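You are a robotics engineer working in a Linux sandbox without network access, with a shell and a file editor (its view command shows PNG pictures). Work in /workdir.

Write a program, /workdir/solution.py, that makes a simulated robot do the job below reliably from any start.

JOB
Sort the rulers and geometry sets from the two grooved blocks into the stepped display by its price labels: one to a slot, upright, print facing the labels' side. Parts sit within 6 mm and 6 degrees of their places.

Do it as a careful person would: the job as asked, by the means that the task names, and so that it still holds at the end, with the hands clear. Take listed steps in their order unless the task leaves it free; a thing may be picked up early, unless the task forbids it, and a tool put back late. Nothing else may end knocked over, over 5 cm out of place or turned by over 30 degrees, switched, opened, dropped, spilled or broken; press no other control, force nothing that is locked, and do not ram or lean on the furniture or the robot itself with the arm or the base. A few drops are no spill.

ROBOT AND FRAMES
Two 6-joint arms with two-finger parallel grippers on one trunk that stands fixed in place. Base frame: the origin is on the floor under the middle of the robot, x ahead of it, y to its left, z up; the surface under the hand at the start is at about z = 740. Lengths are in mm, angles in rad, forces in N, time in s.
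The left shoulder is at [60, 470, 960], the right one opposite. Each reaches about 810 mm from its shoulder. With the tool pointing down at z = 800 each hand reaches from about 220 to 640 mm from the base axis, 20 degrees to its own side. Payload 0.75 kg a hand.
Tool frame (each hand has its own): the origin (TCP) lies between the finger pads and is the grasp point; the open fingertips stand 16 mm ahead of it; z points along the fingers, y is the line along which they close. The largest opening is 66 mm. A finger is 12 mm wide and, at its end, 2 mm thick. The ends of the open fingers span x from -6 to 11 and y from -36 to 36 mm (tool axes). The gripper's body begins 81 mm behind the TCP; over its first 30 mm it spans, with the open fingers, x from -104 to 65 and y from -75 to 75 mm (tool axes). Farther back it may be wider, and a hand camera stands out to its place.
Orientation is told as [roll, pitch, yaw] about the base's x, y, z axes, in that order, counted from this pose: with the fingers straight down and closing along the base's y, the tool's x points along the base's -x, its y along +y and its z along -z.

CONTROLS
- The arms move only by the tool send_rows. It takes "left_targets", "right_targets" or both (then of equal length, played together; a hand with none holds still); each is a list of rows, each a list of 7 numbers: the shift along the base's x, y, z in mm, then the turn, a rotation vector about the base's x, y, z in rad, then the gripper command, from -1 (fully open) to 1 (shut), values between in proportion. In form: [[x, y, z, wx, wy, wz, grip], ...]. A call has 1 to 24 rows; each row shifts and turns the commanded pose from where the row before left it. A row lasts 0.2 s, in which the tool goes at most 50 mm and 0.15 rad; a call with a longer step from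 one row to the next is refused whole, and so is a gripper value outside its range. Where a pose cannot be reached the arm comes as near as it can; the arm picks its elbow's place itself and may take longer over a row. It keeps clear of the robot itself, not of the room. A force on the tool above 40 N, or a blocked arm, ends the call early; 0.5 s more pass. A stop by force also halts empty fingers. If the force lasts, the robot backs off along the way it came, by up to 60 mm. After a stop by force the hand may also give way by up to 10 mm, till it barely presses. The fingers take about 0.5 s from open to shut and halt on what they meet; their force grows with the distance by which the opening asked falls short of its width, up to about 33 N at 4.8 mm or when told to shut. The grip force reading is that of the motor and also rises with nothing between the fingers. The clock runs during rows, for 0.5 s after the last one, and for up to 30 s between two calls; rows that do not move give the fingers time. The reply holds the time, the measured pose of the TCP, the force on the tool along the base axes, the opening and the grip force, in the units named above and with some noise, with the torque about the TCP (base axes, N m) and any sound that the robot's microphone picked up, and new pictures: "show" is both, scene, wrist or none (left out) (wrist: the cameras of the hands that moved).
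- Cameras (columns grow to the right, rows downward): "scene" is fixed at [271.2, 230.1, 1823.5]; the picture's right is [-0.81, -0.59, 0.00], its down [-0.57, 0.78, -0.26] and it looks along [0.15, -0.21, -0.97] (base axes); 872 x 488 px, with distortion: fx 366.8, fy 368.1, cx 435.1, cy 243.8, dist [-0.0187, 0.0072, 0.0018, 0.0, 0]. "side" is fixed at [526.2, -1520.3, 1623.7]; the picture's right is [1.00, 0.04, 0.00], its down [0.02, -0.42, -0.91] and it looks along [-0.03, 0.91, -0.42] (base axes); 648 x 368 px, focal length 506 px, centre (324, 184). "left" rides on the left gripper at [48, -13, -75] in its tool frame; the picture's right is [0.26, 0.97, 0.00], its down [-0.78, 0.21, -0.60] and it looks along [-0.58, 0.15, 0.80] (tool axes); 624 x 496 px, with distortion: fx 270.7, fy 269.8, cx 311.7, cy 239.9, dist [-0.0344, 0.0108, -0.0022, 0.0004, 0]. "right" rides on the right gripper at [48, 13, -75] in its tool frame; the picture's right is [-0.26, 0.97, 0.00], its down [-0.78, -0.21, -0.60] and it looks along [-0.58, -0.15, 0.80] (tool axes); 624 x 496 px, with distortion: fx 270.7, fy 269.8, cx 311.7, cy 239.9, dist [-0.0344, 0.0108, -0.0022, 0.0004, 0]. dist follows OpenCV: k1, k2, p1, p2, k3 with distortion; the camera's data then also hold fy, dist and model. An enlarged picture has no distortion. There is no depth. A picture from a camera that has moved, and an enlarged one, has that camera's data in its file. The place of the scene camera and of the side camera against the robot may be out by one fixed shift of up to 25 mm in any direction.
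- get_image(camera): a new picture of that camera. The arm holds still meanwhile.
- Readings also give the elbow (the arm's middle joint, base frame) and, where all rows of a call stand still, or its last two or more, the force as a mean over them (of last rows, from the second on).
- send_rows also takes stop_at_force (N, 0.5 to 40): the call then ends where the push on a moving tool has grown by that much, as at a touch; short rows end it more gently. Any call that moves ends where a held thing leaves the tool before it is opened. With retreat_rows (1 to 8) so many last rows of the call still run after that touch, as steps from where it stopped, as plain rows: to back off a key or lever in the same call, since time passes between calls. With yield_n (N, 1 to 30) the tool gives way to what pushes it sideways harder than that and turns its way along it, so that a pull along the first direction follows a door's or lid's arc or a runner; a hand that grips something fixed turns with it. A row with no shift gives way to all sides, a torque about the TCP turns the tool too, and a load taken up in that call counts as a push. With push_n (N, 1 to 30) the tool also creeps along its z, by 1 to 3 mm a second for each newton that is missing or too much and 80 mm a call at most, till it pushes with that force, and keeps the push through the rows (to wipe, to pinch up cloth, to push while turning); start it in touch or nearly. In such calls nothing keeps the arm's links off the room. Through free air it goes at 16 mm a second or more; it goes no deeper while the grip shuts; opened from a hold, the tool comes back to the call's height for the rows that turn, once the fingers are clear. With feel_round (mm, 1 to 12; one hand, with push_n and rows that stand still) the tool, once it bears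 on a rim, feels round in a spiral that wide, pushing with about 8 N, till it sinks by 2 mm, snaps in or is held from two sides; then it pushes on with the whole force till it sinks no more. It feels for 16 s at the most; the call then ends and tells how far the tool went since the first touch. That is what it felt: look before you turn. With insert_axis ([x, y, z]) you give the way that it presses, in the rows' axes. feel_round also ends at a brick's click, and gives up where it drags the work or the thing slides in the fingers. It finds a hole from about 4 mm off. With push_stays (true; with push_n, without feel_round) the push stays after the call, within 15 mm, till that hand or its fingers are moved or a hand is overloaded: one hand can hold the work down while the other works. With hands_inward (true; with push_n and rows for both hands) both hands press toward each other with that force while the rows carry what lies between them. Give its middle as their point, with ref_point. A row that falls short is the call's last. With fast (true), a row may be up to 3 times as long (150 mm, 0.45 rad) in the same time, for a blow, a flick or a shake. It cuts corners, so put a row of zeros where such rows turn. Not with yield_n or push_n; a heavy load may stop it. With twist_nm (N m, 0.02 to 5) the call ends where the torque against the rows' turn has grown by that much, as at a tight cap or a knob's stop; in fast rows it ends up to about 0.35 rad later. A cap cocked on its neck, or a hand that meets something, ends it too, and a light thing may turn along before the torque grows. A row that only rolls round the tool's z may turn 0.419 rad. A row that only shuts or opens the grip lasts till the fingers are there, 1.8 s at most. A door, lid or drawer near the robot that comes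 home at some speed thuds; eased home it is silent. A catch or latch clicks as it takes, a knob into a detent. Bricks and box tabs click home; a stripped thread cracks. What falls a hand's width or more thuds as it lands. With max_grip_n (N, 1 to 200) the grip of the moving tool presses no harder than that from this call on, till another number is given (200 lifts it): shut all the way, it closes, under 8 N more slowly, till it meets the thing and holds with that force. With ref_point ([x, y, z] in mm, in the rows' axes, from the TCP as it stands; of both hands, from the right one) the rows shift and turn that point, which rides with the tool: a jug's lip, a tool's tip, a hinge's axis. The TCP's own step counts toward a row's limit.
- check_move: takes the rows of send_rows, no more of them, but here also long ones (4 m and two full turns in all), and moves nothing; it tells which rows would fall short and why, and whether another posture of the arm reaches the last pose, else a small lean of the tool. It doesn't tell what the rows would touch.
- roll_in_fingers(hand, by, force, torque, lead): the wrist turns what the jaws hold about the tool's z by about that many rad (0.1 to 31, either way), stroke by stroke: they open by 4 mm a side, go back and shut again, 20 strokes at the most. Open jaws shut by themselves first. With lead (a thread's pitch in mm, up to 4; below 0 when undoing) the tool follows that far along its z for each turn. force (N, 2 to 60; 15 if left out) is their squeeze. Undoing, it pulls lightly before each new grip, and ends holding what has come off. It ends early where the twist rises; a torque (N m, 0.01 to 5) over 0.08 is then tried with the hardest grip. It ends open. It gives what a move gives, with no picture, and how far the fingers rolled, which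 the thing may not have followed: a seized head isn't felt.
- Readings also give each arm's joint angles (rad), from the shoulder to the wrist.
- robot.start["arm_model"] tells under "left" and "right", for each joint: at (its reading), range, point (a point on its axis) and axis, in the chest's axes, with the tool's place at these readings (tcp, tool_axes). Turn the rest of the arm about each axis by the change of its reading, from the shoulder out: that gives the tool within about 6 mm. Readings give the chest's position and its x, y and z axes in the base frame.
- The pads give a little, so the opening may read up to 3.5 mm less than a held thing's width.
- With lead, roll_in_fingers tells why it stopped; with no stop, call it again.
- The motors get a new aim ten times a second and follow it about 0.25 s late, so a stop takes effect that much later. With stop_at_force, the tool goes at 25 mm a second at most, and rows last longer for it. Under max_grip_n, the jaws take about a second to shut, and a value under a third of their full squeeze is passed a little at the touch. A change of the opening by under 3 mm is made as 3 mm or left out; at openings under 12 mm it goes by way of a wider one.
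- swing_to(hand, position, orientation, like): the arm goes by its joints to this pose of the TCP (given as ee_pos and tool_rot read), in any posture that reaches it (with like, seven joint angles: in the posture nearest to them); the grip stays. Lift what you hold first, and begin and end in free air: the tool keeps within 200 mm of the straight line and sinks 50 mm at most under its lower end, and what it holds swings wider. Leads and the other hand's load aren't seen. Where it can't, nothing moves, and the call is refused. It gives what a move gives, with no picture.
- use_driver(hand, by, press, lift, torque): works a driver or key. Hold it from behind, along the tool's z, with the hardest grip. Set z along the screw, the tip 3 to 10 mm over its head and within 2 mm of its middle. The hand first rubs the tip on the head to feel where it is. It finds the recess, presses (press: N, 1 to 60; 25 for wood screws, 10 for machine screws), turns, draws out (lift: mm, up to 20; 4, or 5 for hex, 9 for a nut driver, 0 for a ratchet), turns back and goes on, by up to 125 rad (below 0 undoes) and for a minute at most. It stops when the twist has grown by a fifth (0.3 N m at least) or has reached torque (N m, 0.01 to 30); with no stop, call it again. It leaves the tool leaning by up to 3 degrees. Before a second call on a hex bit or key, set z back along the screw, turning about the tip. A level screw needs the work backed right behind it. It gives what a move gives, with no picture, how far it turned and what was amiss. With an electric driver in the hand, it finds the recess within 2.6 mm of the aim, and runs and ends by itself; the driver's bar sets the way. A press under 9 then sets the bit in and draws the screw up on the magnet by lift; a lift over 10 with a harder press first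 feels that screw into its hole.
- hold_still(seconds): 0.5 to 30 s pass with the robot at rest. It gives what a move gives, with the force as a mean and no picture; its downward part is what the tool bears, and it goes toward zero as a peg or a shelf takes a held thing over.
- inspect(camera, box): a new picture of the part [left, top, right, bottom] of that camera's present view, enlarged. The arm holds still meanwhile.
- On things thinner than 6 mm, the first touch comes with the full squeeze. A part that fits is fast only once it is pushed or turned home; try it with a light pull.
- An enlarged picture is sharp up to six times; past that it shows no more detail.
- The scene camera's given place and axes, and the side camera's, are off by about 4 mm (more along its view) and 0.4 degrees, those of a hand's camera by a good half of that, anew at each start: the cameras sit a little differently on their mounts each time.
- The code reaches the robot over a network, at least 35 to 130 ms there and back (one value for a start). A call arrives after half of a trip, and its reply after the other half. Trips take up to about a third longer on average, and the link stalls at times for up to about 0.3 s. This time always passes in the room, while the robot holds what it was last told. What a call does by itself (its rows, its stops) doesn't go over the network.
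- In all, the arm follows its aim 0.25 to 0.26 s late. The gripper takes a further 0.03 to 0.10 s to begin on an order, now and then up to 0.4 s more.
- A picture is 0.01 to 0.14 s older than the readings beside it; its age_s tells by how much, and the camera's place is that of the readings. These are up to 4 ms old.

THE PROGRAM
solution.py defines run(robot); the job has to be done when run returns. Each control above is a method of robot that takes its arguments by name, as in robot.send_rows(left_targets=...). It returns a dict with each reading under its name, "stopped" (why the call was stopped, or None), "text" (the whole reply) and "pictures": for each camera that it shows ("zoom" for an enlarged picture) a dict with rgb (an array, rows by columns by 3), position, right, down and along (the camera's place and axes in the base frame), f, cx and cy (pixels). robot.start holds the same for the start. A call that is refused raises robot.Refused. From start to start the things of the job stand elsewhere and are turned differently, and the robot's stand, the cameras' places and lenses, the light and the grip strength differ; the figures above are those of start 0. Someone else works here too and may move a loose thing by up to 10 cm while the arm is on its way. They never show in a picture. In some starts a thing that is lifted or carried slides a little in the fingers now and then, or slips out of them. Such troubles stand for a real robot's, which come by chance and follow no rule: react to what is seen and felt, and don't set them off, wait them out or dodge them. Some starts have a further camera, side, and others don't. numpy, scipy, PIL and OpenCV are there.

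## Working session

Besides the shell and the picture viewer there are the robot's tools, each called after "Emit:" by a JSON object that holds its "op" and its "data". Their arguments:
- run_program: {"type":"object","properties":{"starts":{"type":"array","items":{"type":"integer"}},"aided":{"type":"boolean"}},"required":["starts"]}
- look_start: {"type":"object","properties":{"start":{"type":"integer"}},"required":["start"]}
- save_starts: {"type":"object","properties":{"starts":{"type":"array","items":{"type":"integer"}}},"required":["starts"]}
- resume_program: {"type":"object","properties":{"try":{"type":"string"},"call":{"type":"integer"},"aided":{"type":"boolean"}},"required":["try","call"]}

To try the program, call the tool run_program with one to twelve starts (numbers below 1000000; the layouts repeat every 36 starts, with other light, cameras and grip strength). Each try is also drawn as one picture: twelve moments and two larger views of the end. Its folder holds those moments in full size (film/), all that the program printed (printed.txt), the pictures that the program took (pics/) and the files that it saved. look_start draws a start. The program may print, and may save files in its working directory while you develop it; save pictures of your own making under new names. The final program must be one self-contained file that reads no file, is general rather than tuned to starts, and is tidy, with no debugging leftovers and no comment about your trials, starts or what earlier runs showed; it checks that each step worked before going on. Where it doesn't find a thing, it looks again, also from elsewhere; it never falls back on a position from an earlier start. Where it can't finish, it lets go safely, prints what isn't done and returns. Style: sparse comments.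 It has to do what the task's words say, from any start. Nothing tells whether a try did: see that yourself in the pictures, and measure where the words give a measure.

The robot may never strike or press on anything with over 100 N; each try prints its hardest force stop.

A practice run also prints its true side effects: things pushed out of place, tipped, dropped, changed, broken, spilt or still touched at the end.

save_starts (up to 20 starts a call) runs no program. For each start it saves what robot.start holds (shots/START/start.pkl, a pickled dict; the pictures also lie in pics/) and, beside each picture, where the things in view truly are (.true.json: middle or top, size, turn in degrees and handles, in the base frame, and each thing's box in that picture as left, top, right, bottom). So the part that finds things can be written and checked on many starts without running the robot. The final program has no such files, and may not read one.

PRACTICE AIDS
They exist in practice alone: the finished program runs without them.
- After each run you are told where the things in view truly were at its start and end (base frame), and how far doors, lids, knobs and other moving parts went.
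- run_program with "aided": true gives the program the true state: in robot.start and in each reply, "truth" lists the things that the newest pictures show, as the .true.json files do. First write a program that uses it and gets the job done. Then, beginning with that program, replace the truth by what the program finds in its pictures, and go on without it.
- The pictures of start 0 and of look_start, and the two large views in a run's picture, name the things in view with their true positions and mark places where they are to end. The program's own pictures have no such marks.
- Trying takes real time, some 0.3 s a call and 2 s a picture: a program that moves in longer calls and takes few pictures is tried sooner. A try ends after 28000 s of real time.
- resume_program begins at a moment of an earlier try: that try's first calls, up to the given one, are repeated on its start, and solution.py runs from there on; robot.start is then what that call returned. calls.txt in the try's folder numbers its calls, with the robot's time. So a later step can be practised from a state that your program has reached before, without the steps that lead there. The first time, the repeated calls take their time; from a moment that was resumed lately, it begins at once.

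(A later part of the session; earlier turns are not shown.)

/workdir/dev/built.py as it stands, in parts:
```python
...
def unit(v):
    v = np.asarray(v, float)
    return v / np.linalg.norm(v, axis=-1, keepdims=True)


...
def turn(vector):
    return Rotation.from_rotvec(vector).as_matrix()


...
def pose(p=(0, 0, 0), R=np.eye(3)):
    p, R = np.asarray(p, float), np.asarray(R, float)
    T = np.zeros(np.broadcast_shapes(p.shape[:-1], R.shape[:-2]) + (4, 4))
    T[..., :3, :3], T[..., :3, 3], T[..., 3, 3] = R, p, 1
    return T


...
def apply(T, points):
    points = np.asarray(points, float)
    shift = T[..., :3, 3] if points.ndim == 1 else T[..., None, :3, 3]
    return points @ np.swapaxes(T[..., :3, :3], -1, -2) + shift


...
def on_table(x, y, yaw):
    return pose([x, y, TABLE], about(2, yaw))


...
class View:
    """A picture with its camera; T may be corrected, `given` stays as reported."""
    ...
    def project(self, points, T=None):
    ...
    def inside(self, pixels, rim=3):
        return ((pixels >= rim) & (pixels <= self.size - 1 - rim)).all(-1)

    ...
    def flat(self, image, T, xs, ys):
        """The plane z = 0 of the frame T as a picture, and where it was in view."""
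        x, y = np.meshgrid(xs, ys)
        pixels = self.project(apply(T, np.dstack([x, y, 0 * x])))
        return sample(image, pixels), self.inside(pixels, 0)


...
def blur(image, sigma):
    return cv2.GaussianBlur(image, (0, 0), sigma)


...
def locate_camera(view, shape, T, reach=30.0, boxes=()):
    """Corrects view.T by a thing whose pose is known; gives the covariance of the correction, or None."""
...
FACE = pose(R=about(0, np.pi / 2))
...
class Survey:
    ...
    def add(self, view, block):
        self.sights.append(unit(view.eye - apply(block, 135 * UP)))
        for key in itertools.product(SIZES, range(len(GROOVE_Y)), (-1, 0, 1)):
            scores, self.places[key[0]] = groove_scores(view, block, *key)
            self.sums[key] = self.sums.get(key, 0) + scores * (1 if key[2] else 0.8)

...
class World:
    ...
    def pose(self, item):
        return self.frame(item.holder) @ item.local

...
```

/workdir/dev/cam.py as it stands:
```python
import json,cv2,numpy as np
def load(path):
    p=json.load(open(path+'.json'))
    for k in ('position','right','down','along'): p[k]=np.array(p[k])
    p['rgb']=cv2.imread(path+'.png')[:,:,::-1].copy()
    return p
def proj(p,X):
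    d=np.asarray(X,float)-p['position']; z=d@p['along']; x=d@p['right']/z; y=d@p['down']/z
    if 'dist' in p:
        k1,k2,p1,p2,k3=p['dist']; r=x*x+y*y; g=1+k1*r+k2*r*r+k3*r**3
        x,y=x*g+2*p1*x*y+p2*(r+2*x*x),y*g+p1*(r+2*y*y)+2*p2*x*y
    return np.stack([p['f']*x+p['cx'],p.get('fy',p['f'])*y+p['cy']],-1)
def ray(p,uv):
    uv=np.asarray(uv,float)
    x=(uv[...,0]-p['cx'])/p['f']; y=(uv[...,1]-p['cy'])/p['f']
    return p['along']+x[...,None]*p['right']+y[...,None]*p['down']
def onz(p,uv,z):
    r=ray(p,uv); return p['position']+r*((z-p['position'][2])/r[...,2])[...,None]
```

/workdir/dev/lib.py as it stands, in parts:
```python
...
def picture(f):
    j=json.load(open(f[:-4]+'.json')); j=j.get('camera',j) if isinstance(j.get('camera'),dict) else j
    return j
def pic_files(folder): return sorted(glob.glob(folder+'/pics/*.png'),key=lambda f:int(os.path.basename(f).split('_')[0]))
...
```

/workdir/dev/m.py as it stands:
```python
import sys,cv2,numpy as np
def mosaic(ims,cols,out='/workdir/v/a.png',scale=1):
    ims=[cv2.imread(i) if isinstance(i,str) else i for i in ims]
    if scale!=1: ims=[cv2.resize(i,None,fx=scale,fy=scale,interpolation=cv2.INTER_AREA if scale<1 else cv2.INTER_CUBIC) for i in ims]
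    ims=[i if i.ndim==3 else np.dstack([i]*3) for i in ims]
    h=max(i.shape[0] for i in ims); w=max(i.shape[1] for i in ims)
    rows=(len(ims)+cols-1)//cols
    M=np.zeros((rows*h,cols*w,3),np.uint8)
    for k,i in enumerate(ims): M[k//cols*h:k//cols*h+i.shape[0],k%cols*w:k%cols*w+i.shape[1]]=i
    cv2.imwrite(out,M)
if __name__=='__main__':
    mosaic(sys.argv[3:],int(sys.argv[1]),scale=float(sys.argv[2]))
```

Emit:
{"op": "run_program", "data": {"starts": [26,27,28,29,30,31,32,33,34,35], "aided": false}}

```text
start 26: the program ran to its end; ended at 1495 s after 998 calls; force stops 2, the hardest at 40 N; side effects: none; picture: runs/024_start26/film.png
truly, at the start (base frame, mm): stepped display middle [472.0, 26.0, 788.0], turned -87.0 degrees; long ruler middle [572.0, -245.0, 867.0], turned -86.0 degrees; short ruler middle [519.0, -256.0, 842.0], turned -86.0 degrees; long ruler middle [529.0, -365.0, 867.0], turned -86.0 degrees; short ruler middle [422.0, -368.0, 842.0], turned 94.0 degrees; violet ruler middle [416.0, -278.0, 848.0], turned -86.0 degrees; geometry set middle [574.0, -341.0, 855.0], turned -86.0 degrees; long ruler middle [558.0, 357.0, 867.0], turned -97.0 degrees; short ruler middle [500.0, 334.0, 842.0], turned -97.0 degrees; violet ruler middle [566.0, 436.0, 848.0], turned -97.0 degrees; geometry set middle [466.0, -290.0, 855.0], turned 94.0 degrees; long ruler middle [516.0, 438.0, 867.0], turned 83.0 degrees; short ruler middle [410.0, 446.0, 842.0], turned -97.0 degrees; violet ruler middle [398.0, 352.0, 848.0], turned 83.0 degrees; geometry set middle [449.0, 360.0, 855.0], turned -97.0 degrees; header board middle [440.0, -907.0, 871.0], turned -82.0 degrees
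truly, at the end (base frame, mm): stepped display middle [472.0, 26.0, 788.0], turned -87.0 degrees; long ruler middle [527.0, 169.0, 911.0], turned -87.0 degrees; short ruler middle [448.0, 89.0, 856.0], turned -87.0 degrees; long ruler middle [402.0, 162.0, 866.0], turned -87.0 degrees; short ruler middle [406.0, 87.0, 841.0], turned -87.0 degrees; violet ruler middle [494.0, 14.0, 877.0], turned -87.0 degrees; geometry set middle [541.0, -86.0, 899.0], turned -87.0 degrees; long ruler middle [485.0, 166.0, 896.0], turned -87.0 degrees; short ruler middle [532.0, 94.0, 886.0], turned -86.0 degrees; violet ruler middle [454.0, 13.0, 862.0], turned -87.0 degrees; geometry set middle [457.0, -92.0, 869.0], turned -87.0 degrees; long ruler middle [441.0, 165.0, 881.0], turned -87.0 degrees; short ruler middle [490.0, 91.0, 871.0], turned -87.0 degrees; violet ruler middle [536.0, 17.0, 892.0], turned -87.0 degrees; geometry set middle [500.0, -89.0, 884.0], turned -87.0 degrees
14 of 14 slots are filled.

start 27: the program ran to its end; ended at 1475 s after 928 calls; force stops 0; side effects: none; picture: runs/024_start27/film.png
truly, at the start (base frame, mm): stepped display middle [472.0, 61.0, 788.0], turned -134.0 degrees; long ruler middle [548.0, -258.0, 867.0], turned -104.0 degrees; short ruler middle [494.0, -251.0, 842.0], turned -104.0 degrees; long ruler middle [468.0, -358.0, 867.0], turned -104.0 degrees; short ruler middle [367.0, -327.0, 842.0], turned 76.0 degrees; violet ruler middle [390.0, -240.0, 848.0], turned -104.0 degrees; geometry set middle [519.0, -350.0, 855.0], turned -104.0 degrees; long ruler middle [462.0, 390.0, 867.0], turned -83.0 degrees; short ruler middle [412.0, 354.0, 842.0], turned -83.0 degrees; violet ruler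 middle [451.0, 469.0, 848.0], turned -83.0 degrees; geometry set middle [433.0, -267.0, 855.0], turned 76.0 degrees; long ruler middle [402.0, 458.0, 867.0], turned 97.0 degrees; short ruler middle [297.0, 441.0, 842.0], turned -83.0 degrees; violet ruler middle [309.0, 347.0, 848.0], turned 97.0 degrees; geometry set middle [356.0, 367.0, 855.0], turned -83.0 degrees; grooved block middle [374.0, 400.0, 762.0], turned -83.0 degrees
truly, at the end (base frame, mm): stepped display middle [436.0, 62.0, 788.0], turned -150.0 degrees; long ruler middle [567.0, 113.0, 896.0], turned -150.0 degrees; short ruler middle [523.0, 40.0, 886.0], turned -150.0 degrees; long ruler middle [588.0, 78.0, 911.0], turned -150.0 degrees; short ruler middle [479.0, 114.0, 856.0], turned -150.0 degrees; violet ruler middle [456.0, 1.0, 892.0], turned -150.0 degrees; geometry set middle [346.0, -15.0, 884.0], turned -150.0 degrees; long ruler middle [546.0, 150.0, 881.0], turned -150.0 degrees; short ruler middle [501.0, 76.0, 871.0], turned -150.0 degrees; violet ruler middle [437.0, 35.0, 877.0], turned -150.0 degrees; geometry set middle [366.0, -51.0, 899.0], turned -150.0 degrees; long ruler middle [525.0, 187.0, 866.0], turned -150.0 degrees; short ruler middle [458.0, 148.0, 841.0], turned -150.0 degrees; violet ruler middle [415.0, 73.0, 862.0], turned -150.0 degrees; geometry set middle [324.0, 22.0, 869.0], turned -150.0 degrees
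14 of 14 slots are filled.

start 28: the program ran to its end; ended at 1976 s after 1278 calls; force stops 0; side effects: none; picture: runs/024_start28/film.png
truly, at the start (base frame, mm): stepped display middle [548.0, 14.0, 788.0], turned -118.0 degrees; long ruler middle [586.0, -253.0, 867.0], turned -71.0 degrees; short ruler middle [537.0, -277.0, 842.0], turned -71.0 degrees; long ruler middle [575.0, -380.0, 867.0], turned -71.0 degrees; short ruler middle [473.0, -410.0, 842.0], turned 109.0 degrees; violet ruler middle [444.0, -325.0, 848.0], turned -71.0 degrees; geometry set middle [613.0, -345.0, 855.0], turned -71.0 degrees; long ruler middle [563.0, 367.0, 867.0], turned -69.0 degrees; short ruler middle [523.0, 320.0, 842.0], turned -69.0 degrees; violet ruler middle [533.0, 441.0, 848.0], turned -69.0 degrees; geometry set middle [495.0, -323.0, 855.0], turned 109.0 degrees; long ruler middle [488.0, 419.0, 867.0], turned 111.0 degrees; short ruler middle [390.0, 377.0, 842.0], turned -69.0 degrees; violet ruler middle [424.0, 288.0, 848.0], turned 111.0 degrees; geometry set middle [465.0, 320.0, 855.0], turned -69.0 degrees; side panel middle [422.0, -930.0, 809.0], turned 8.0 degrees
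truly, at the end (base frame, mm): stepped display middle [516.0, -17.0, 788.0], turned -124.0 degrees; long ruler middle [544.0, 134.0, 866.0], turned -124.0 degrees; short ruler middle [499.0, 73.0, 841.0], turned -124.0 degrees; long ruler middle [612.0, 86.0, 896.0], turned -124.0 degrees; short ruler middle [535.0, 48.0, 856.0], turned -124.0 degrees; violet ruler middle [493.0, -17.0, 862.0], turned -124.0 degrees; geometry set middle [434.0, -100.0, 869.0], turned -124.0 degrees; long ruler middle [647.0, 64.0, 911.0], turned -124.0 degrees; short ruler middle [570.0, 24.0, 871.0], turned -125.0 degrees; violet ruler middle [561.0, -62.0, 892.0], turned -124.0 degrees; geometry set middle [502.0, -149.0, 899.0], turned -124.0 degrees; long ruler middle [578.0, 111.0, 881.0], turned -124.0 degrees; short ruler middle [605.0, 1.0, 886.0], turned -124.0 degrees; violet ruler middle [527.0, -39.0, 877.0], turned -124.0 degrees; geometry set middle [468.0, -125.0, 884.0], turned -124.0 degrees
14 of 14 slots are filled.

start 29: the program ran to its end; ended at 1572 s after 1043 calls; force stops 0; side effects: none; picture: runs/024_start29/film.png
truly, at the start (base frame, mm): stepped display middle [542.0, 66.0, 788.0], turned 99.0 degrees; long ruler middle [513.0, -238.0, 867.0], turned -100.0 degrees; short ruler middle [458.0, -236.0, 842.0], turned -100.0 degrees; long ruler middle [442.0, -344.0, 867.0], turned -100.0 degrees; short ruler middle [338.0, -322.0, 842.0], turned 80.0 degrees; violet ruler middle [354.0, -233.0, 848.0], turned -100.0 degrees; geometry set middle [492.0, -332.0, 855.0], turned -100.0 degrees; long ruler middle [597.0, 432.0, 867.0], turned -76.0 degrees; short ruler middle [552.0, 390.0, 842.0], turned -76.0 degrees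; violet ruler middle [576.0, 509.0, 848.0], turned -76.0 degrees; geometry set middle [400.0, -256.0, 855.0], turned 80.0 degrees; long ruler middle [528.0, 492.0, 867.0], turned 104.0 degrees; short ruler middle [427.0, 461.0, 842.0], turned -76.0 degrees; violet ruler middle [451.0, 369.0, 848.0], turned 104.0 degrees; geometry set middle [494.0, 395.0, 855.0], turned -76.0 degrees; grooved block middle [418.0, -284.0, 762.0], turned -100.0 degrees
truly, at the end (base frame, mm): stepped display middle [509.0, 76.0, 788.0], turned 82.0 degrees; long ruler middle [424.0, -55.0, 911.0], turned 82.0 degrees; short ruler middle [436.0, 21.0, 886.0], turned 82.0 degrees; long ruler middle [549.0, -70.0, 866.0], turned 82.0 degrees; short ruler middle [562.0, 4.0, 841.0], turned 82.0 degrees; violet ruler middle [532.0, 85.0, 862.0], turned 82.0 degrees; geometry set middle [504.0, 193.0, 884.0], turned 82.0 degrees; long ruler middle [511.0, -66.0, 881.0], turned 82.0 degrees; short ruler middle [478.0, 16.0, 871.0], turned 82.0 degrees; violet ruler middle [449.0, 97.0, 892.0], turned 82.0 degrees; geometry set middle [462.0, 199.0, 899.0], turned 82.0 degrees; long ruler middle [469.0, -60.0, 896.0], turned 82.0 degrees; short ruler middle [521.0, 9.0, 856.0], turned 82.0 degrees; violet ruler middle [490.0, 91.0, 877.0], turned 82.0 degrees; geometry set middle [546.0, 187.0, 869.0], turned 82.0 degrees
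14 of 14 slots are filled.

start 30: the program ran to its end; ended at 1565 s after 1020 calls; force stops 0; side effects: none; picture: runs/024_start30/film.png
truly, at the start (base frame, mm): stepped display middle [467.0, 18.0, 788.0], turned -18.0 degrees; long ruler middle [592.0, -249.0, 867.0], turned -77.0 degrees; short ruler middle [541.0, -268.0, 842.0], turned -77.0 degrees; long ruler middle [568.0, -375.0, 867.0], turned -77.0 degrees; short ruler middle [464.0, -394.0, 842.0], turned 103.0 degrees; violet ruler middle [444.0, -306.0, 848.0], turned -77.0 degrees; geometry set middle [609.0, -344.0, 855.0], turned -77.0 degrees; long ruler middle [507.0, 287.0, 867.0], turned -106.0 degrees; short ruler middle [447.0, 272.0, 842.0], turned -106.0 degrees; violet ruler middle [527.0, 364.0, 848.0], turned -106.0 degrees; geometry set middle [495.0, -310.0, 855.0], turned 103.0 degrees; long ruler middle [477.0, 373.0, 867.0], turned 74.0 degrees; short ruler middle [374.0, 396.0, 842.0], turned -106.0 degrees; violet ruler middle [349.0, 305.0, 848.0], turned 74.0 degrees; geometry set middle [400.0, 306.0, 855.0], turned -106.0 degrees; header board middle [490.0, -907.0, 871.0], turned -82.0 degrees
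truly, at the end (base frame, mm): stepped display middle [467.0, 18.0, 788.0], turned -18.0 degrees; long ruler middle [327.0, 42.0, 881.0], turned -18.0 degrees; short ruler middle [399.0, 19.0, 856.0], turned -18.0 degrees; long ruler middle [314.0, 1.0, 866.0], turned -18.0 degrees; short ruler middle [385.0, -24.0, 841.0], turned -18.0 degrees; violet ruler middle [484.0, 35.0, 877.0], turned -18.0 degrees; geometry set middle [584.0, 2.0, 884.0], turned -18.0 degrees; long ruler middle [340.0, 82.0, 896.0], turned -18.0 degrees; short ruler middle [413.0, 60.0, 871.0], turned -18.0 degrees; violet ruler middle [471.0, -5.0, 862.0], turned -18.0 degrees; geometry set middle [571.0, -35.0, 869.0], turned -18.0 degrees; long ruler middle [353.0, 122.0, 911.0], turned -18.0 degrees; short ruler middle [425.0, 98.0, 886.0], turned -18.0 degrees; violet ruler middle [497.0, 75.0, 892.0], turned -18.0 degrees; geometry set middle [597.0, 42.0, 899.0], turned -18.0 degrees
14 of 14 slots are filled.

start 31: the program ran to its end; ended at 1399 s after 934 calls; force stops 0; side effects: none; picture: runs/024_start31/film.png
truly, at the start (base frame, mm): stepped display middle [491.0, 71.0, 788.0], turned -103.0 degrees; long ruler middle [635.0, -251.0, 867.0], turned -104.0 degrees; short ruler middle [581.0, -245.0, 842.0], turned -104.0 degrees; long ruler middle [557.0, -352.0, 867.0], turned -104.0 degrees; short ruler middle [455.0, -323.0, 842.0], turned 76.0 degrees; violet ruler middle [477.0, -235.0, 848.0], turned -104.0 degrees; geometry set middle [608.0, -343.0, 855.0], turned -104.0 degrees; long ruler middle [453.0, 382.0, 867.0], turned -89.0 degrees; short ruler middle [399.0, 352.0, 842.0], turned -89.0 degrees; violet ruler middle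 [450.0, 462.0, 848.0], turned -89.0 degrees; geometry set middle [521.0, -261.0, 855.0], turned 76.0 degrees; long ruler middle [400.0, 457.0, 867.0], turned 91.0 degrees; short ruler middle [294.0, 450.0, 842.0], turned -89.0 degrees; violet ruler middle [295.0, 355.0, 848.0], turned 91.0 degrees; geometry set middle [344.0, 371.0, 855.0], turned -89.0 degrees; header board middle [490.0, -857.0, 871.0], turned -82.0 degrees
truly, at the end (base frame, mm): stepped display middle [491.0, 71.0, 788.0], turned -103.0 degrees; long ruler middle [545.0, 203.0, 896.0], turned -103.0 degrees; short ruler middle [524.0, 130.0, 871.0], turned -103.0 degrees; long ruler middle [584.0, 193.0, 911.0], turned -103.0 degrees; short ruler middle [565.0, 121.0, 886.0], turned -103.0 degrees; violet ruler middle [549.0, 45.0, 892.0], turned -103.0 degrees; geometry set middle [526.0, -56.0, 899.0], turned -103.0 degrees; long ruler middle [459.0, 223.0, 866.0], turned -103.0 degrees; short ruler middle [443.0, 149.0, 841.0], turned -103.0 degrees; violet ruler middle [509.0, 55.0, 877.0], turned -103.0 degrees; geometry set middle [445.0, -37.0, 869.0], turned -103.0 degrees; long ruler middle [500.0, 212.0, 881.0], turned -103.0 degrees; short ruler middle [484.0, 139.0, 856.0], turned -103.0 degrees; violet ruler middle [466.0, 65.0, 862.0], turned -103.0 degrees; geometry set middle [485.0, -46.0, 884.0], turned -103.0 degrees
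Not seen again after it was put in: the geometry set in step 3.
14 of 14 slots are filled.

start 32: the program ran to its end; ended at 1640 s after 1114 calls; force stops 0; side effects: none; picture: runs/024_start32/film.png
truly, at the start (base frame, mm): stepped display middle [508.0, -14.0, 788.0], turned -153.0 degrees; long ruler middle [605.0, -241.0, 867.0], turned -57.0 degrees; short ruler middle [564.0, -276.0, 842.0], turned -57.0 degrees; long ruler middle [626.0, -367.0, 867.0], turned -57.0 degrees; short ruler middle [534.0, -421.0, 842.0], turned 123.0 degrees; violet ruler middle [485.0, -345.0, 848.0], turned -57.0 degrees; geometry set middle [654.0, -324.0, 855.0], turned -57.0 degrees; long ruler middle [612.0, 384.0, 867.0], turned -63.0 degrees; short ruler middle [578.0, 332.0, 842.0], turned -63.0 degrees; violet ruler middle [574.0, 454.0, 848.0], turned -63.0 degrees; geometry set middle [535.0, -331.0, 855.0], turned 123.0 degrees; long ruler middle [531.0, 427.0, 867.0], turned 117.0 degrees; short ruler middle [439.0, 374.0, 842.0], turned -63.0 degrees; violet ruler middle [483.0, 289.0, 848.0], turned 117.0 degrees; geometry set middle [520.0, 325.0, 855.0], turned -63.0 degrees; grooved block middle [526.0, 362.0, 762.0], turned -63.0 degrees
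truly, at the end (base frame, mm): stepped display middle [508.0, -14.0, 788.0], turned -153.0 degrees; long ruler middle [604.0, 105.0, 866.0], turned -153.0 degrees; short ruler middle [537.0, 69.0, 841.0], turned -153.0 degrees; long ruler middle [624.0, 68.0, 881.0], turned -153.0 degrees; short ruler middle [556.0, 34.0, 856.0], turned -153.0 degrees; violet ruler middle [488.0, -1.0, 862.0], turned -153.0 degrees; geometry set middle [415.0, -86.0, 884.0], turned -153.0 degrees; long ruler middle [663.0, -7.0, 911.0], turned -153.0 degrees; short ruler middle [575.0, -5.0, 871.0], turned -153.0 degrees; violet ruler middle [527.0, -76.0, 892.0], turned -153.0 degrees; geometry set middle [433.0, -123.0, 899.0], turned -153.0 degrees; long ruler middle [643.0, 31.0, 896.0], turned -153.0 degrees; short ruler middle [595.0, -41.0, 886.0], turned -153.0 degrees; violet ruler middle [507.0, -38.0, 877.0], turned -153.0 degrees; geometry set middle [396.0, -48.0, 869.0], turned -153.0 degrees
14 of 14 slots are filled.

start 33: the program ran to its end; ended at 1662 s after 1089 calls; force stops 0; side effects: none; picture: runs/024_start33/film.png
truly, at the start (base frame, mm): stepped display middle [546.0, 7.0, 788.0], turned -89.0 degrees; long ruler middle [610.0, -249.0, 867.0], turned -71.0 degrees; short ruler middle [561.0, -273.0, 842.0], turned -71.0 degrees; long ruler middle [598.0, -377.0, 867.0], turned -71.0 degrees; short ruler middle [496.0, -406.0, 842.0], turned 109.0 degrees; violet ruler middle [468.0, -320.0, 848.0], turned -71.0 degrees; geometry set middle [636.0, -342.0, 855.0], turned -71.0 degrees; long ruler middle [466.0, 348.0, 867.0], turned -82.0 degrees; short ruler middle [417.0, 311.0, 842.0], turned -82.0 degrees;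 violet ruler middle [454.0, 427.0, 848.0], turned -82.0 degrees; geometry set middle [519.0, -319.0, 855.0], turned 109.0 degrees; long ruler middle [405.0, 415.0, 867.0], turned 98.0 degrees; short ruler middle [300.0, 396.0, 842.0], turned -82.0 degrees; violet ruler middle [314.0, 302.0, 848.0], turned 98.0 degrees; geometry set middle [360.0, 324.0, 855.0], turned -82.0 degrees; header board middle [490.0, -906.0, 871.0], turned -82.0 degrees
truly, at the end (base frame, mm): stepped display middle [519.0, 32.0, 788.0], turned -73.0 degrees; long ruler middle [538.0, 183.0, 911.0], turned -73.0 degrees; short ruler middle [438.0, 74.0, 841.0], turned -73.0 degrees; long ruler middle [501.0, 172.0, 896.0], turned -73.0 degrees; short ruler middle [480.0, 87.0, 856.0], turned -73.0 degrees; violet ruler middle [501.0, 14.0, 862.0], turned -73.0 degrees; geometry set middle [534.0, -86.0, 869.0], turned -73.0 degrees; long ruler middle [417.0, 147.0, 866.0], turned -73.0 degrees; short ruler middle [560.0, 112.0, 886.0], turned -73.0 degrees; violet ruler middle [542.0, 27.0, 877.0], turned -73.0 degrees; geometry set middle [573.0, -72.0, 884.0], turned -73.0 degrees; long ruler middle [459.0, 160.0, 881.0], turned -73.0 degrees; short ruler middle [520.0, 99.0, 871.0], turned -72.0 degrees; violet ruler middle [585.0, 40.0, 892.0], turned -73.0 degrees; geometry set middle [614.0, -61.0, 899.0], turned -73.0 degrees
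14 of 14 slots are filled.

start 34: the program ran to its end; ended at 1865 s after 1174 calls; force stops 0; side effects: none; picture: runs/024_start34/film.png
truly, at the start (base frame, mm): stepped display middle [514.0, 27.0, 788.0], turned 152.0 degrees; long ruler middle [620.0, -206.0, 867.0], turned -89.0 degrees; short ruler middle [566.0, -214.0, 842.0], turned -89.0 degrees; long ruler middle [569.0, -324.0, 867.0], turned -89.0 degrees; short ruler middle [463.0, -320.0, 842.0], turned 91.0 degrees; violet ruler middle [463.0, -230.0, 848.0], turned -89.0 degrees; geometry set middle [617.0, -302.0, 855.0], turned -89.0 degrees; long ruler middle [617.0, 441.0, 867.0], turned -48.0 degrees; short ruler middle [597.0, 383.0, 842.0], turned -48.0 degrees; violet ruler middle [563.0, 500.0, 848.0], turned -48.0 degrees; geometry set middle [512.0, -244.0, 855.0], turned 91.0 degrees; long ruler middle [529.0, 463.0, 867.0], turned 132.0 degrees; short ruler middle [453.0, 389.0, 842.0], turned -48.0 degrees; violet ruler middle [516.0, 318.0, 848.0], turned 132.0 degrees; geometry set middle [543.0, 362.0, 855.0], turned -48.0 degrees; grooved block middle [535.0, -269.0, 762.0], turned -89.0 degrees
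truly, at the end (base frame, mm): stepped display middle [514.0, 27.0, 788.0], turned 152.0 degrees; long ruler middle [628.0, -56.0, 896.0], turned 152.0 degrees; short ruler middle [541.0, -58.0, 886.0], turned 152.0 degrees; long ruler middle [648.0, -19.0, 881.0], turned 152.0 degrees; short ruler middle [599.0, 54.0, 841.0], turned 153.0 degrees; violet ruler middle [495.0, 17.0, 877.0], turned 152.0 degrees; geometry set middle [401.0, 64.0, 884.0], turned 152.0 degrees; long ruler middle [609.0, -91.0, 911.0], turned 152.0 degrees; short ruler middle [562.0, -19.0, 871.0], turned 152.0 degrees; violet ruler middle [513.0, 52.0, 862.0], turned 152.0 degrees; geometry set middle [382.0, 26.0, 899.0], turned 152.0 degrees; long ruler middle [668.0, 18.0, 866.0], turned 152.0 degrees; short ruler middle [581.0, 17.0, 856.0], turned 152.0 degrees; violet ruler middle [474.0, -22.0, 892.0], turned 152.0 degrees; geometry set middle [421.0, 103.0, 869.0], turned 152.0 degrees
14 of 14 slots are filled.

start 35: the program ran to its end; ended at 1601 s after 1042 calls; force stops 0; side effects: none; picture: runs/024_start35/film.png
truly, at the start (base frame, mm): stepped display middle [526.0, 103.0, 788.0], turned -96.0 degrees; long ruler middle [648.0, -177.0, 867.0], turned -83.0 degrees; short ruler middle [596.0, -191.0, 842.0], turned -83.0 degrees; long ruler middle [612.0, -300.0, 867.0], turned -83.0 degrees; short ruler middle [506.0, -309.0, 842.0], turned 97.0 degrees; violet ruler middle [495.0, -219.0, 848.0], turned -83.0 degrees; geometry set middle [656.0, -273.0, 855.0], turned -83.0 degrees; long ruler middle [532.0, 471.0, 867.0], turned -60.0 degrees; short ruler middle [500.0, 418.0, 842.0], turned -60.0 degrees; violet ruler middle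 [491.0, 540.0, 848.0], turned -60.0 degrees; geometry set middle [546.0, -228.0, 855.0], turned 97.0 degrees; long ruler middle [450.0, 510.0, 867.0], turned 120.0 degrees; short ruler middle [360.0, 453.0, 842.0], turned -60.0 degrees; violet ruler middle [408.0, 371.0, 848.0], turned 120.0 degrees; geometry set middle [443.0, 408.0, 855.0], turned -60.0 degrees; header board middle [540.0, -806.0, 871.0], turned -82.0 degrees
truly, at the end (base frame, mm): stepped display middle [526.0, 103.0, 788.0], turned -96.0 degrees; long ruler middle [563.0, 240.0, 896.0], turned -96.0 degrees; short ruler middle [470.0, 174.0, 841.0], turned -96.0 degrees; long ruler middle [607.0, 234.0, 911.0], turned -96.0 degrees; short ruler middle [512.0, 170.0, 856.0], turned -96.0 degrees; violet ruler middle [547.0, 89.0, 877.0], turned -96.0 degrees; geometry set middle [533.0, -14.0, 884.0], turned -96.0 degrees; long ruler middle [521.0, 246.0, 881.0], turned -96.0 degrees; short ruler middle [595.0, 159.0, 886.0], turned -96.0 degrees; violet ruler middle [587.0, 85.0, 892.0], turned -96.0 degrees; geometry set middle [575.0, -19.0, 899.0], turned -97.0 degrees; long ruler middle [477.0, 249.0, 866.0], turned -96.0 degrees; short ruler middle [554.0, 164.0, 871.0], turned -96.0 degrees; violet ruler middle [503.0, 93.0, 862.0], turned -96.0 degrees; geometry set middle [492.0, -9.0, 869.0], turned -96.0 degrees
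14 of 14 slots are filled.
```

```bash
cd /workdir/dev && cat > chk.py <<'E'
import numpy as np
# display x y yaw, then items in the order l s l s v g l s v g l s v g: x y z yaw
END={
26:"472 26 -87|527 169 911 -87;448 89 856 -87;402 162 866 -87;406 87 841 -87;494 14 877 -87;541 -86 899 -87;485 166 896 -87;532 94 886 -86;454 13 862 -87;457 -92 869 -87;441 165 881 -87;490 91 871 -87;536 17 892 -87;500 -89 884 -87",
27:"436 62 -150|567 113 896 -150;523 40 886 -150;588 78 911 -150;479 114 856 -150;456 1 892 -150;346 -15 884 -150;546 150 881 -150;501 76 871 -150;437 35 877 -150;366 -51 899 -150;525 187 866 -150;458 148 841 -150;415 73 862 -150;324 22 869 -150",
28:"516 -17 -124|544 134 866 -124;499 73 841 -124;612 86 896 -124;535 48 856 -124;493 -17 862 -124;434 -100 869 -124;647 64 911 -124;570 24 871 -125;561 -62 892 -124;502 -149 899 -124;578 111 881 -124;605 1 886 -124;527 -39 877 -124;468 -125 884 -124",
29:"509 76 82|424 -55 911 82;436 21 886 82;549 -70 866 82;562 4 841 82;532 85 862 82;504 193 884 82;511 -66 881 82;478 16 871 82;449 97 892 82;462 199 899 82;469 -60 896 82;521 9 856 82;490 91 877 82;546 187 869 82",
30:"467 18 -18|327 42 881 -18;399 19 856 -18;314 1 866 -18;385 -24 841 -18;484 35 877 -18;584 2 884 -18;340 82 896 -18;413 60 871 -18;471 -5 862 -18;571 -35 869 -18;353 122 911 -18;425 98 886 -18;497 75 892 -18;597 42 899 -18",
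31:"491 71 -103|545 203 896 -103;524 130 871 -103;584 193 911 -103;565 121 886 -103;549 45 892 -103;526 -56 899 -103;459 223 866 -103;443 149 841 -103;509 55 877 -103;445 -37 869 -103;500 212 881 -103;484 139 856 -103;466 65 862 -103;485 -46 884 -103",
32:"508 -14 -153|604 105 866 -153;537 69 841 -153;624 68 881 -153;556 34 856 -153;488 -1 862 -153;415 -86 884 -153;663 -7 911 -153;575 -5 871 -153;527 -76 892 -153;433 -123 899 -153;643 31 896 -153;595 -41 886 -153;507 -38 877 -153;396 -48 869 -153",
33:"519 32 -73|538 183 911 -73;438 74 841 -73;501 172 896 -73;480 87 856 -73;501 14 862 -73;534 -86 869 -73;417 147 866 -73;560 112 886 -73;542 27 877 -73;573 -72 884 -73;459 160 881 -73;520 99 871 -72;585 40 892 -73;614 -61 899 -73",
34:"514 27 152|628 -56 896 152;541 -58 886 152;648 -19 881 152;599 54 841 153;495 17 877 152;401 64 884 152;609 -91 911 152;562 -19 871 152;513 52 862 152;382 26 899 152;668 18 866 152;581 17 856 152;474 -22 892 152;421 103 869 152",
35:"526 103 -96|563 240 896 -96;470 174 841 -96;607 234 911 -96;512 170 856 -96;547 89 877 -96;533 -14 884 -96;521 246 881 -96;595 159 886 -96;587 85 892 -96;575 -19 899 -97;477 249 866 -96;554 164 871 -96;503 93 862 -96;492 -9 869 -96"}
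U=dict(l=-140,s=-64,v=12,g=116); H=dict(l=236,s=186,v=198,g=212); V=np.array([-63,-21,21,63]); Z=np.array([52,67,82,97])
for n,t in END.items():
    d,items=t.split('|'); x,y,a=map(float,d.split()); c,s=np.cos(np.radians(a)),np.sin(np.radians(a)); off=[];turn=[];slots=set()
    for k,i in zip('lslsvglsvglsvg',items.split(';')):
        X,Y,z,w=map(float,i.split()); u,v=c*(X-x)+s*(Y-y),-s*(X-x)+c*(Y-y); r=np.abs(V-v).argmin()
        off.append(np.linalg.norm([u-U[k],v-V[r],z-(740+Z[r]-44+H[k]/2)])); turn.append(abs((w-a+180)%360-180)); slots.add((k,r))
    print(n,'distinct slots',len(slots),'worst offset %.1f mm'%max(off),'worst turn',max(turn))
E
python chk.py
```

```text
26 distinct slots 14 worst offset 2.7 mm worst turn 1.0
27 distinct slots 14 worst offset 3.0 mm worst turn 0.0
28 distinct slots 14 worst offset 2.1 mm worst turn 1.0
29 distinct slots 14 worst offset 3.3 mm worst turn 0.0
30 distinct slots 14 worst offset 2.8 mm worst turn 0.0
31 distinct slots 14 worst offset 2.5 mm worst turn 0.0
32 distinct slots 14 worst offset 2.3 mm worst turn 0.0
33 distinct slots 14 worst offset 2.8 mm worst turn 1.0
34 distinct slots 14 worst offset 3.5 mm worst turn 1.0
35 distinct slots 14 worst offset 4.1 mm worst turn 1.0
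```

View /workdir/runs/024_start31/film.png

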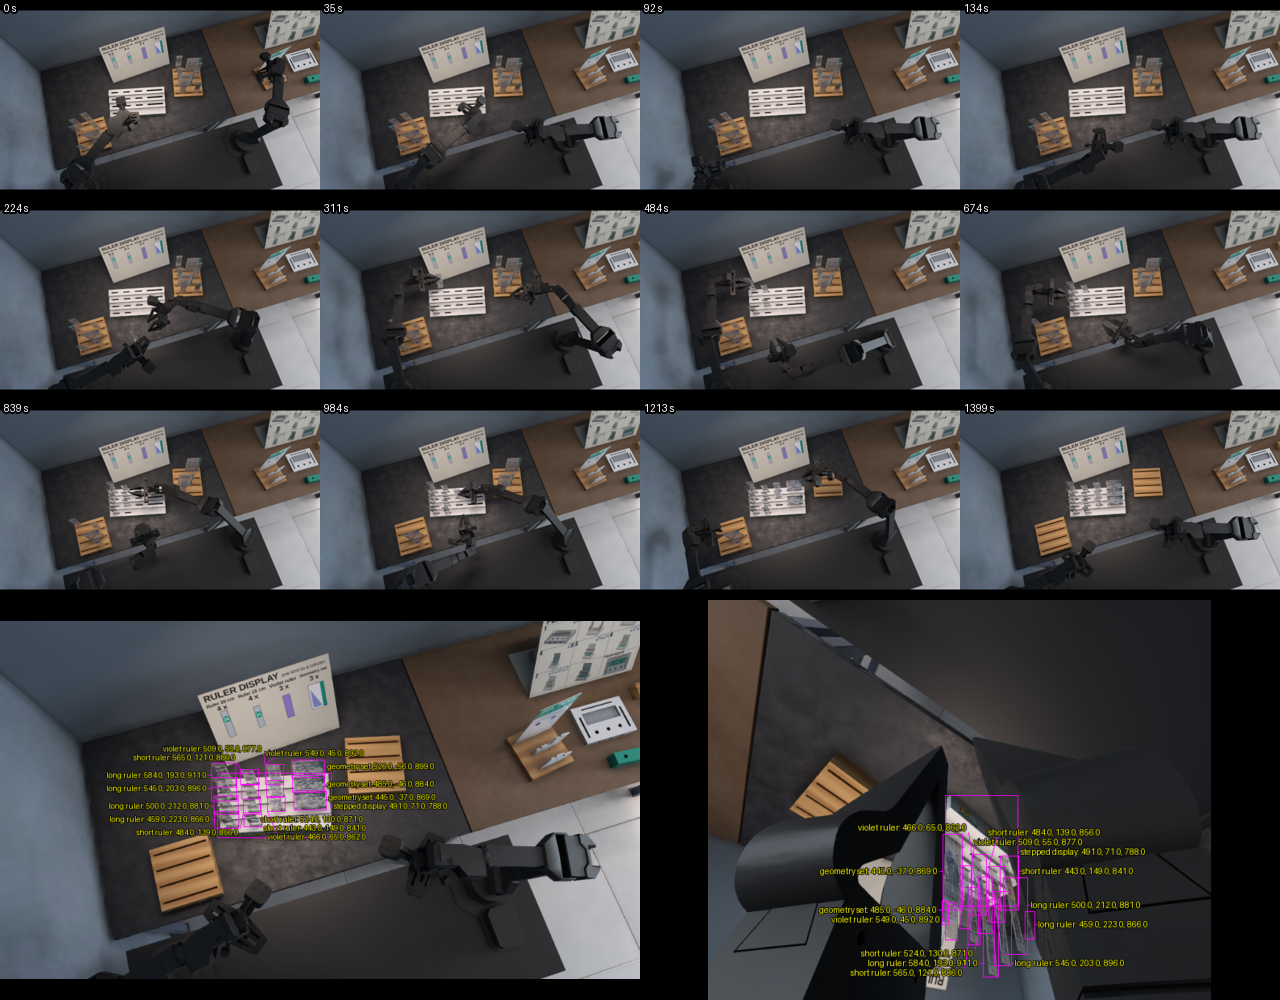

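View /workdir/runs/024_start26/film.png

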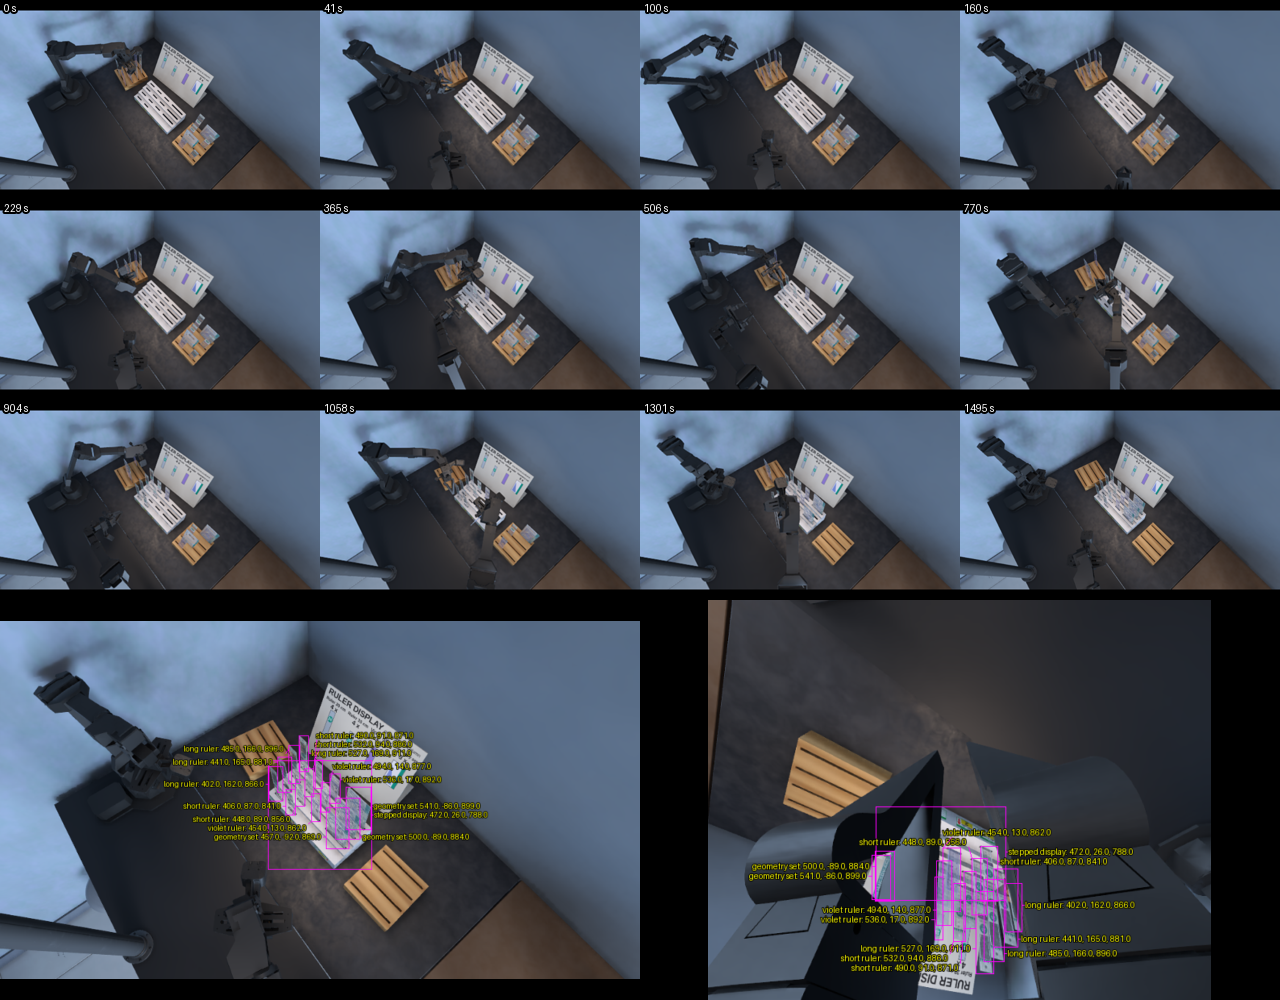

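```bash
cd /workdir/runs && head -3 024_start26/calls.txt | cut -c1-250; grep -n -i "stop" 024_start26/calls.txt | cut -c1-300; ls 024_start26/film; ls 024_start26/pics | tail -4
```

```text
1 1.6 s send_rows
2 3.0 s send_rows
3 5.8 s send_rows
00_0s.png
01_41s.png
02_100s.png
03_160s.png
04_229s.png
05_365s.png
06_506s.png
07_770s.png
08_904s.png
09_1058s.png
10_1301s.png
11_1495s.png
979_left.json
979_left.png
994_zoom.json
994_zoom.png
```

```bash
cd /workdir/dev && cat > t58.py <<'E'
from lib import *
import chk
rows=[]
START={26:(472,26,-87),27:(472,61,-134),28:(548,14,-118),29:(542,66,99),30:(467,18,-18),31:(491,71,-103),32:(508,-14,-153),33:(546,7,-89),34:(514,27,152),35:(526,103,-96)}
for n,t in chk.END.items():
    E=tuple(map(float,t.split('|')[0].split())); c=[]
    for f in pic_files(f'../runs/024_start{n}'):
        k=int(os.path.basename(f).split('_')[0])
        if 80<k<250: continue
        x,y,a=START[n] if k<=80 else E; D=on_table(x,y,np.radians(a)); F=D@pose([0,-84,0])@FACE
        j=picture(f); eye=np.array(j['position']); s=unit(eye-F[:3,3])@(-D[:3,1])
        if s>0.12: c.append((s*min(j['f'],700)/np.linalg.norm(eye-F[:3,3]),f,D))
    best=None
    for sc,f,D in sorted(c,key=lambda c:-c[0])[:90]:
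        v=View(load(f[:-4])); F=D@pose([0,-84,0])@FACE
        if not v.inside(v.project(apply(F,[[-175,20,0],[160,20,0]]))).all(): continue
        if locate_camera(v,'display',D,70) is None and locate_camera(v,'display',D,19) is None: continue
        im,_=v.flat(v.rgb,F,np.arange(-185,185,.5),np.arange(58,-4,-.5)); q=cv2.Laplacian(blur(im.mean(2),1.2),cv2.CV_32F).std()
        if best is None or q>best[0]: best=q,im
    im=np.zeros((124,740,3),np.float32) if best is None else best[1]*min(3,230/np.percentile(best[1][20:],99))
    rows.append(cv2.putText(np.clip(im,0,255).astype(np.uint8).copy(),str(n),(2,18),0,.7,(255,0,0),2))
cv2.imwrite('../v/a.png',np.hstack([np.vstack(rows[:5]),np.vstack(rows[5:])])[...,::-1])
E
timeout 560 python t58.py | tail -1
```

```text
35 distinct slots 14 worst offset 4.1 mm worst turn 1.0
```

View /workdir/v/a.png

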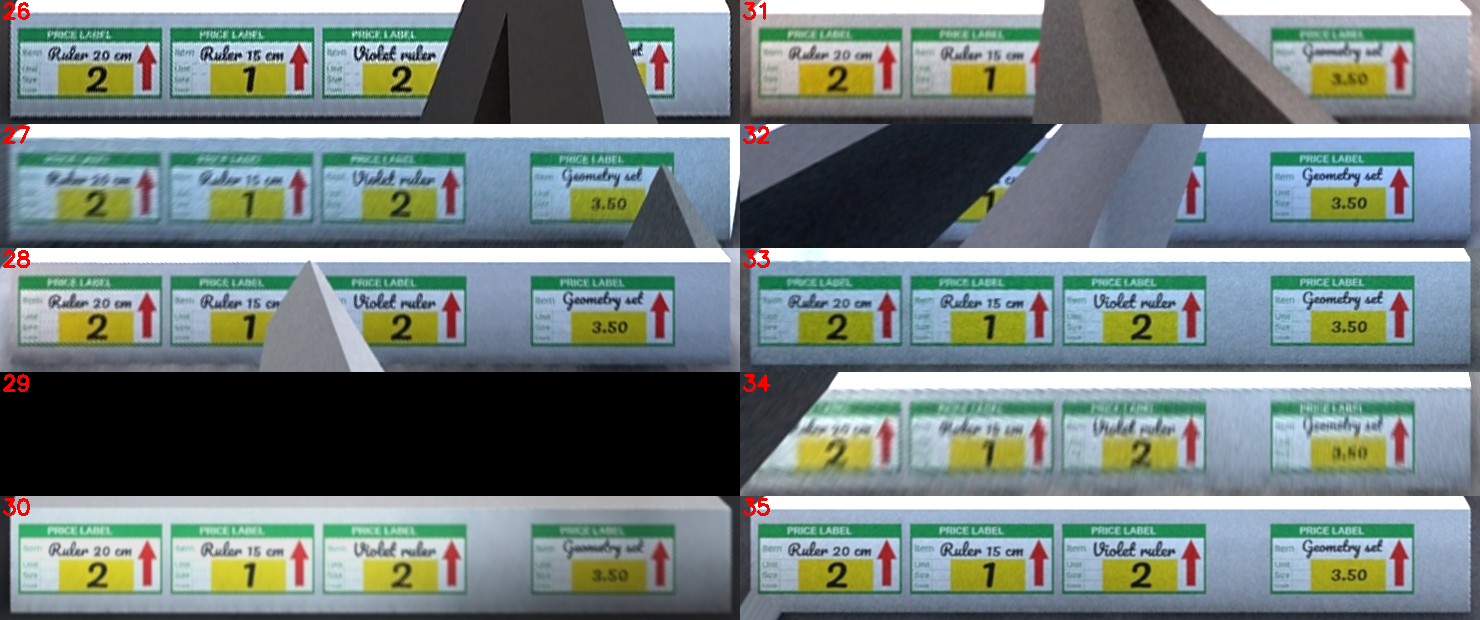

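Emit:
{"op": "look_start", "data": {"start": 29}}

```text
time_s: 0.0
left_ee_pos: [363.4, 207.3, 1053.9]
left_tool_rot: [0.007, 0.009, -0.002]
left_force: [-0.4, 0.8, -0.6]
left_wrist_torque: [-0.04, 0.01, 0.0]
left_opening: 65.9
left_gripper_force: 0.1
left_joint angles: [0.714, 0.152, 0.0, 1.4, 0.002, 1.604, 0.712]
left_elbow: [139.0, 402.0, 1248.0]
right_ee_pos: [280.7, -71.9, 1063.9]
right_tool_rot: [-0.01, 0.009, 0.002]
right_force: [0.9, 1.0, 0.4]
right_wrist_torque: [0.0, 0.02, -0.03]
right_opening: 65.9
right_gripper_force: 0.0
right_joint angles: [1.063, 0.36, 0.0, 1.066, 0.003, 1.73, 1.063]
right_elbow: [138.1, -329.1, 1219.7]
chest position: [0.0, 0.0, 959.9]
chest axes: [[1.0, 0.0, 0.0], [0.0, 1.0, 0.0], [0.0, 0.0, 1.0]]
pictures: runs/025_start29/pics/000_scene.png, runs/025_start29/pics/000_right.png, runs/025_start29/pics/000_left.png, runs/025_start29/pics/000_side.png
```

Emit:
{"op": "look_start", "data": {"start": 32}}

```text
time_s: 0.0
left_ee_pos: [369.8, 196.4, 996.1]
left_tool_rot: [0.009, 0.009, 0.0]
left_force: [0.0, -1.0, 0.1]
left_wrist_torque: [-0.04, -0.05, -0.01]
left_opening: 65.9
left_gripper_force: 0.0
left_joint angles: [0.724, 0.206, 0.0, 1.518, 0.0, 1.431, 0.723]
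left_elbow: [148.8, 390.9, 1241.2]
right_ee_pos: [329.8, -128.6, 996.6]
right_tool_rot: [-0.009, 0.005, 0.002]
right_force: [-0.6, -0.2, -0.5]
right_wrist_torque: [0.04, -0.03, 0.0]
right_opening: 65.9
right_gripper_force: 0.2
right_joint angles: [0.902, 0.278, 0.0, 1.414, 0.0, 1.461, 0.899]
right_elbow: [146.9, -360.9, 1232.0]
chest position: [-0.1, -0.1, 960.0]
chest axes: [[1.0, 0.0004, 0.0], [-0.0004, 1.0, 0.0], [0.0, 0.0, 1.0]]
pictures: runs/026_start32/pics/000_scene.png, runs/026_start32/pics/000_right.png, runs/026_start32/pics/000_left.png, runs/026_start32/pics/000_side.png
```

```bash
cd /workdir && cmp solution.py dev/built.py && cp solution.py dev/final_024.py && python -c "
import random; random.seed(8)
print([36*random.randrange(10,27000)+L for L in (1,2,4,5,6,7,9,13,16,17,20,24)])"
```

```text
[267769, 437294, 443164, 149369, 228174, 831787, 51993, 100849, 161800, 292265, 957368, 597696]
```

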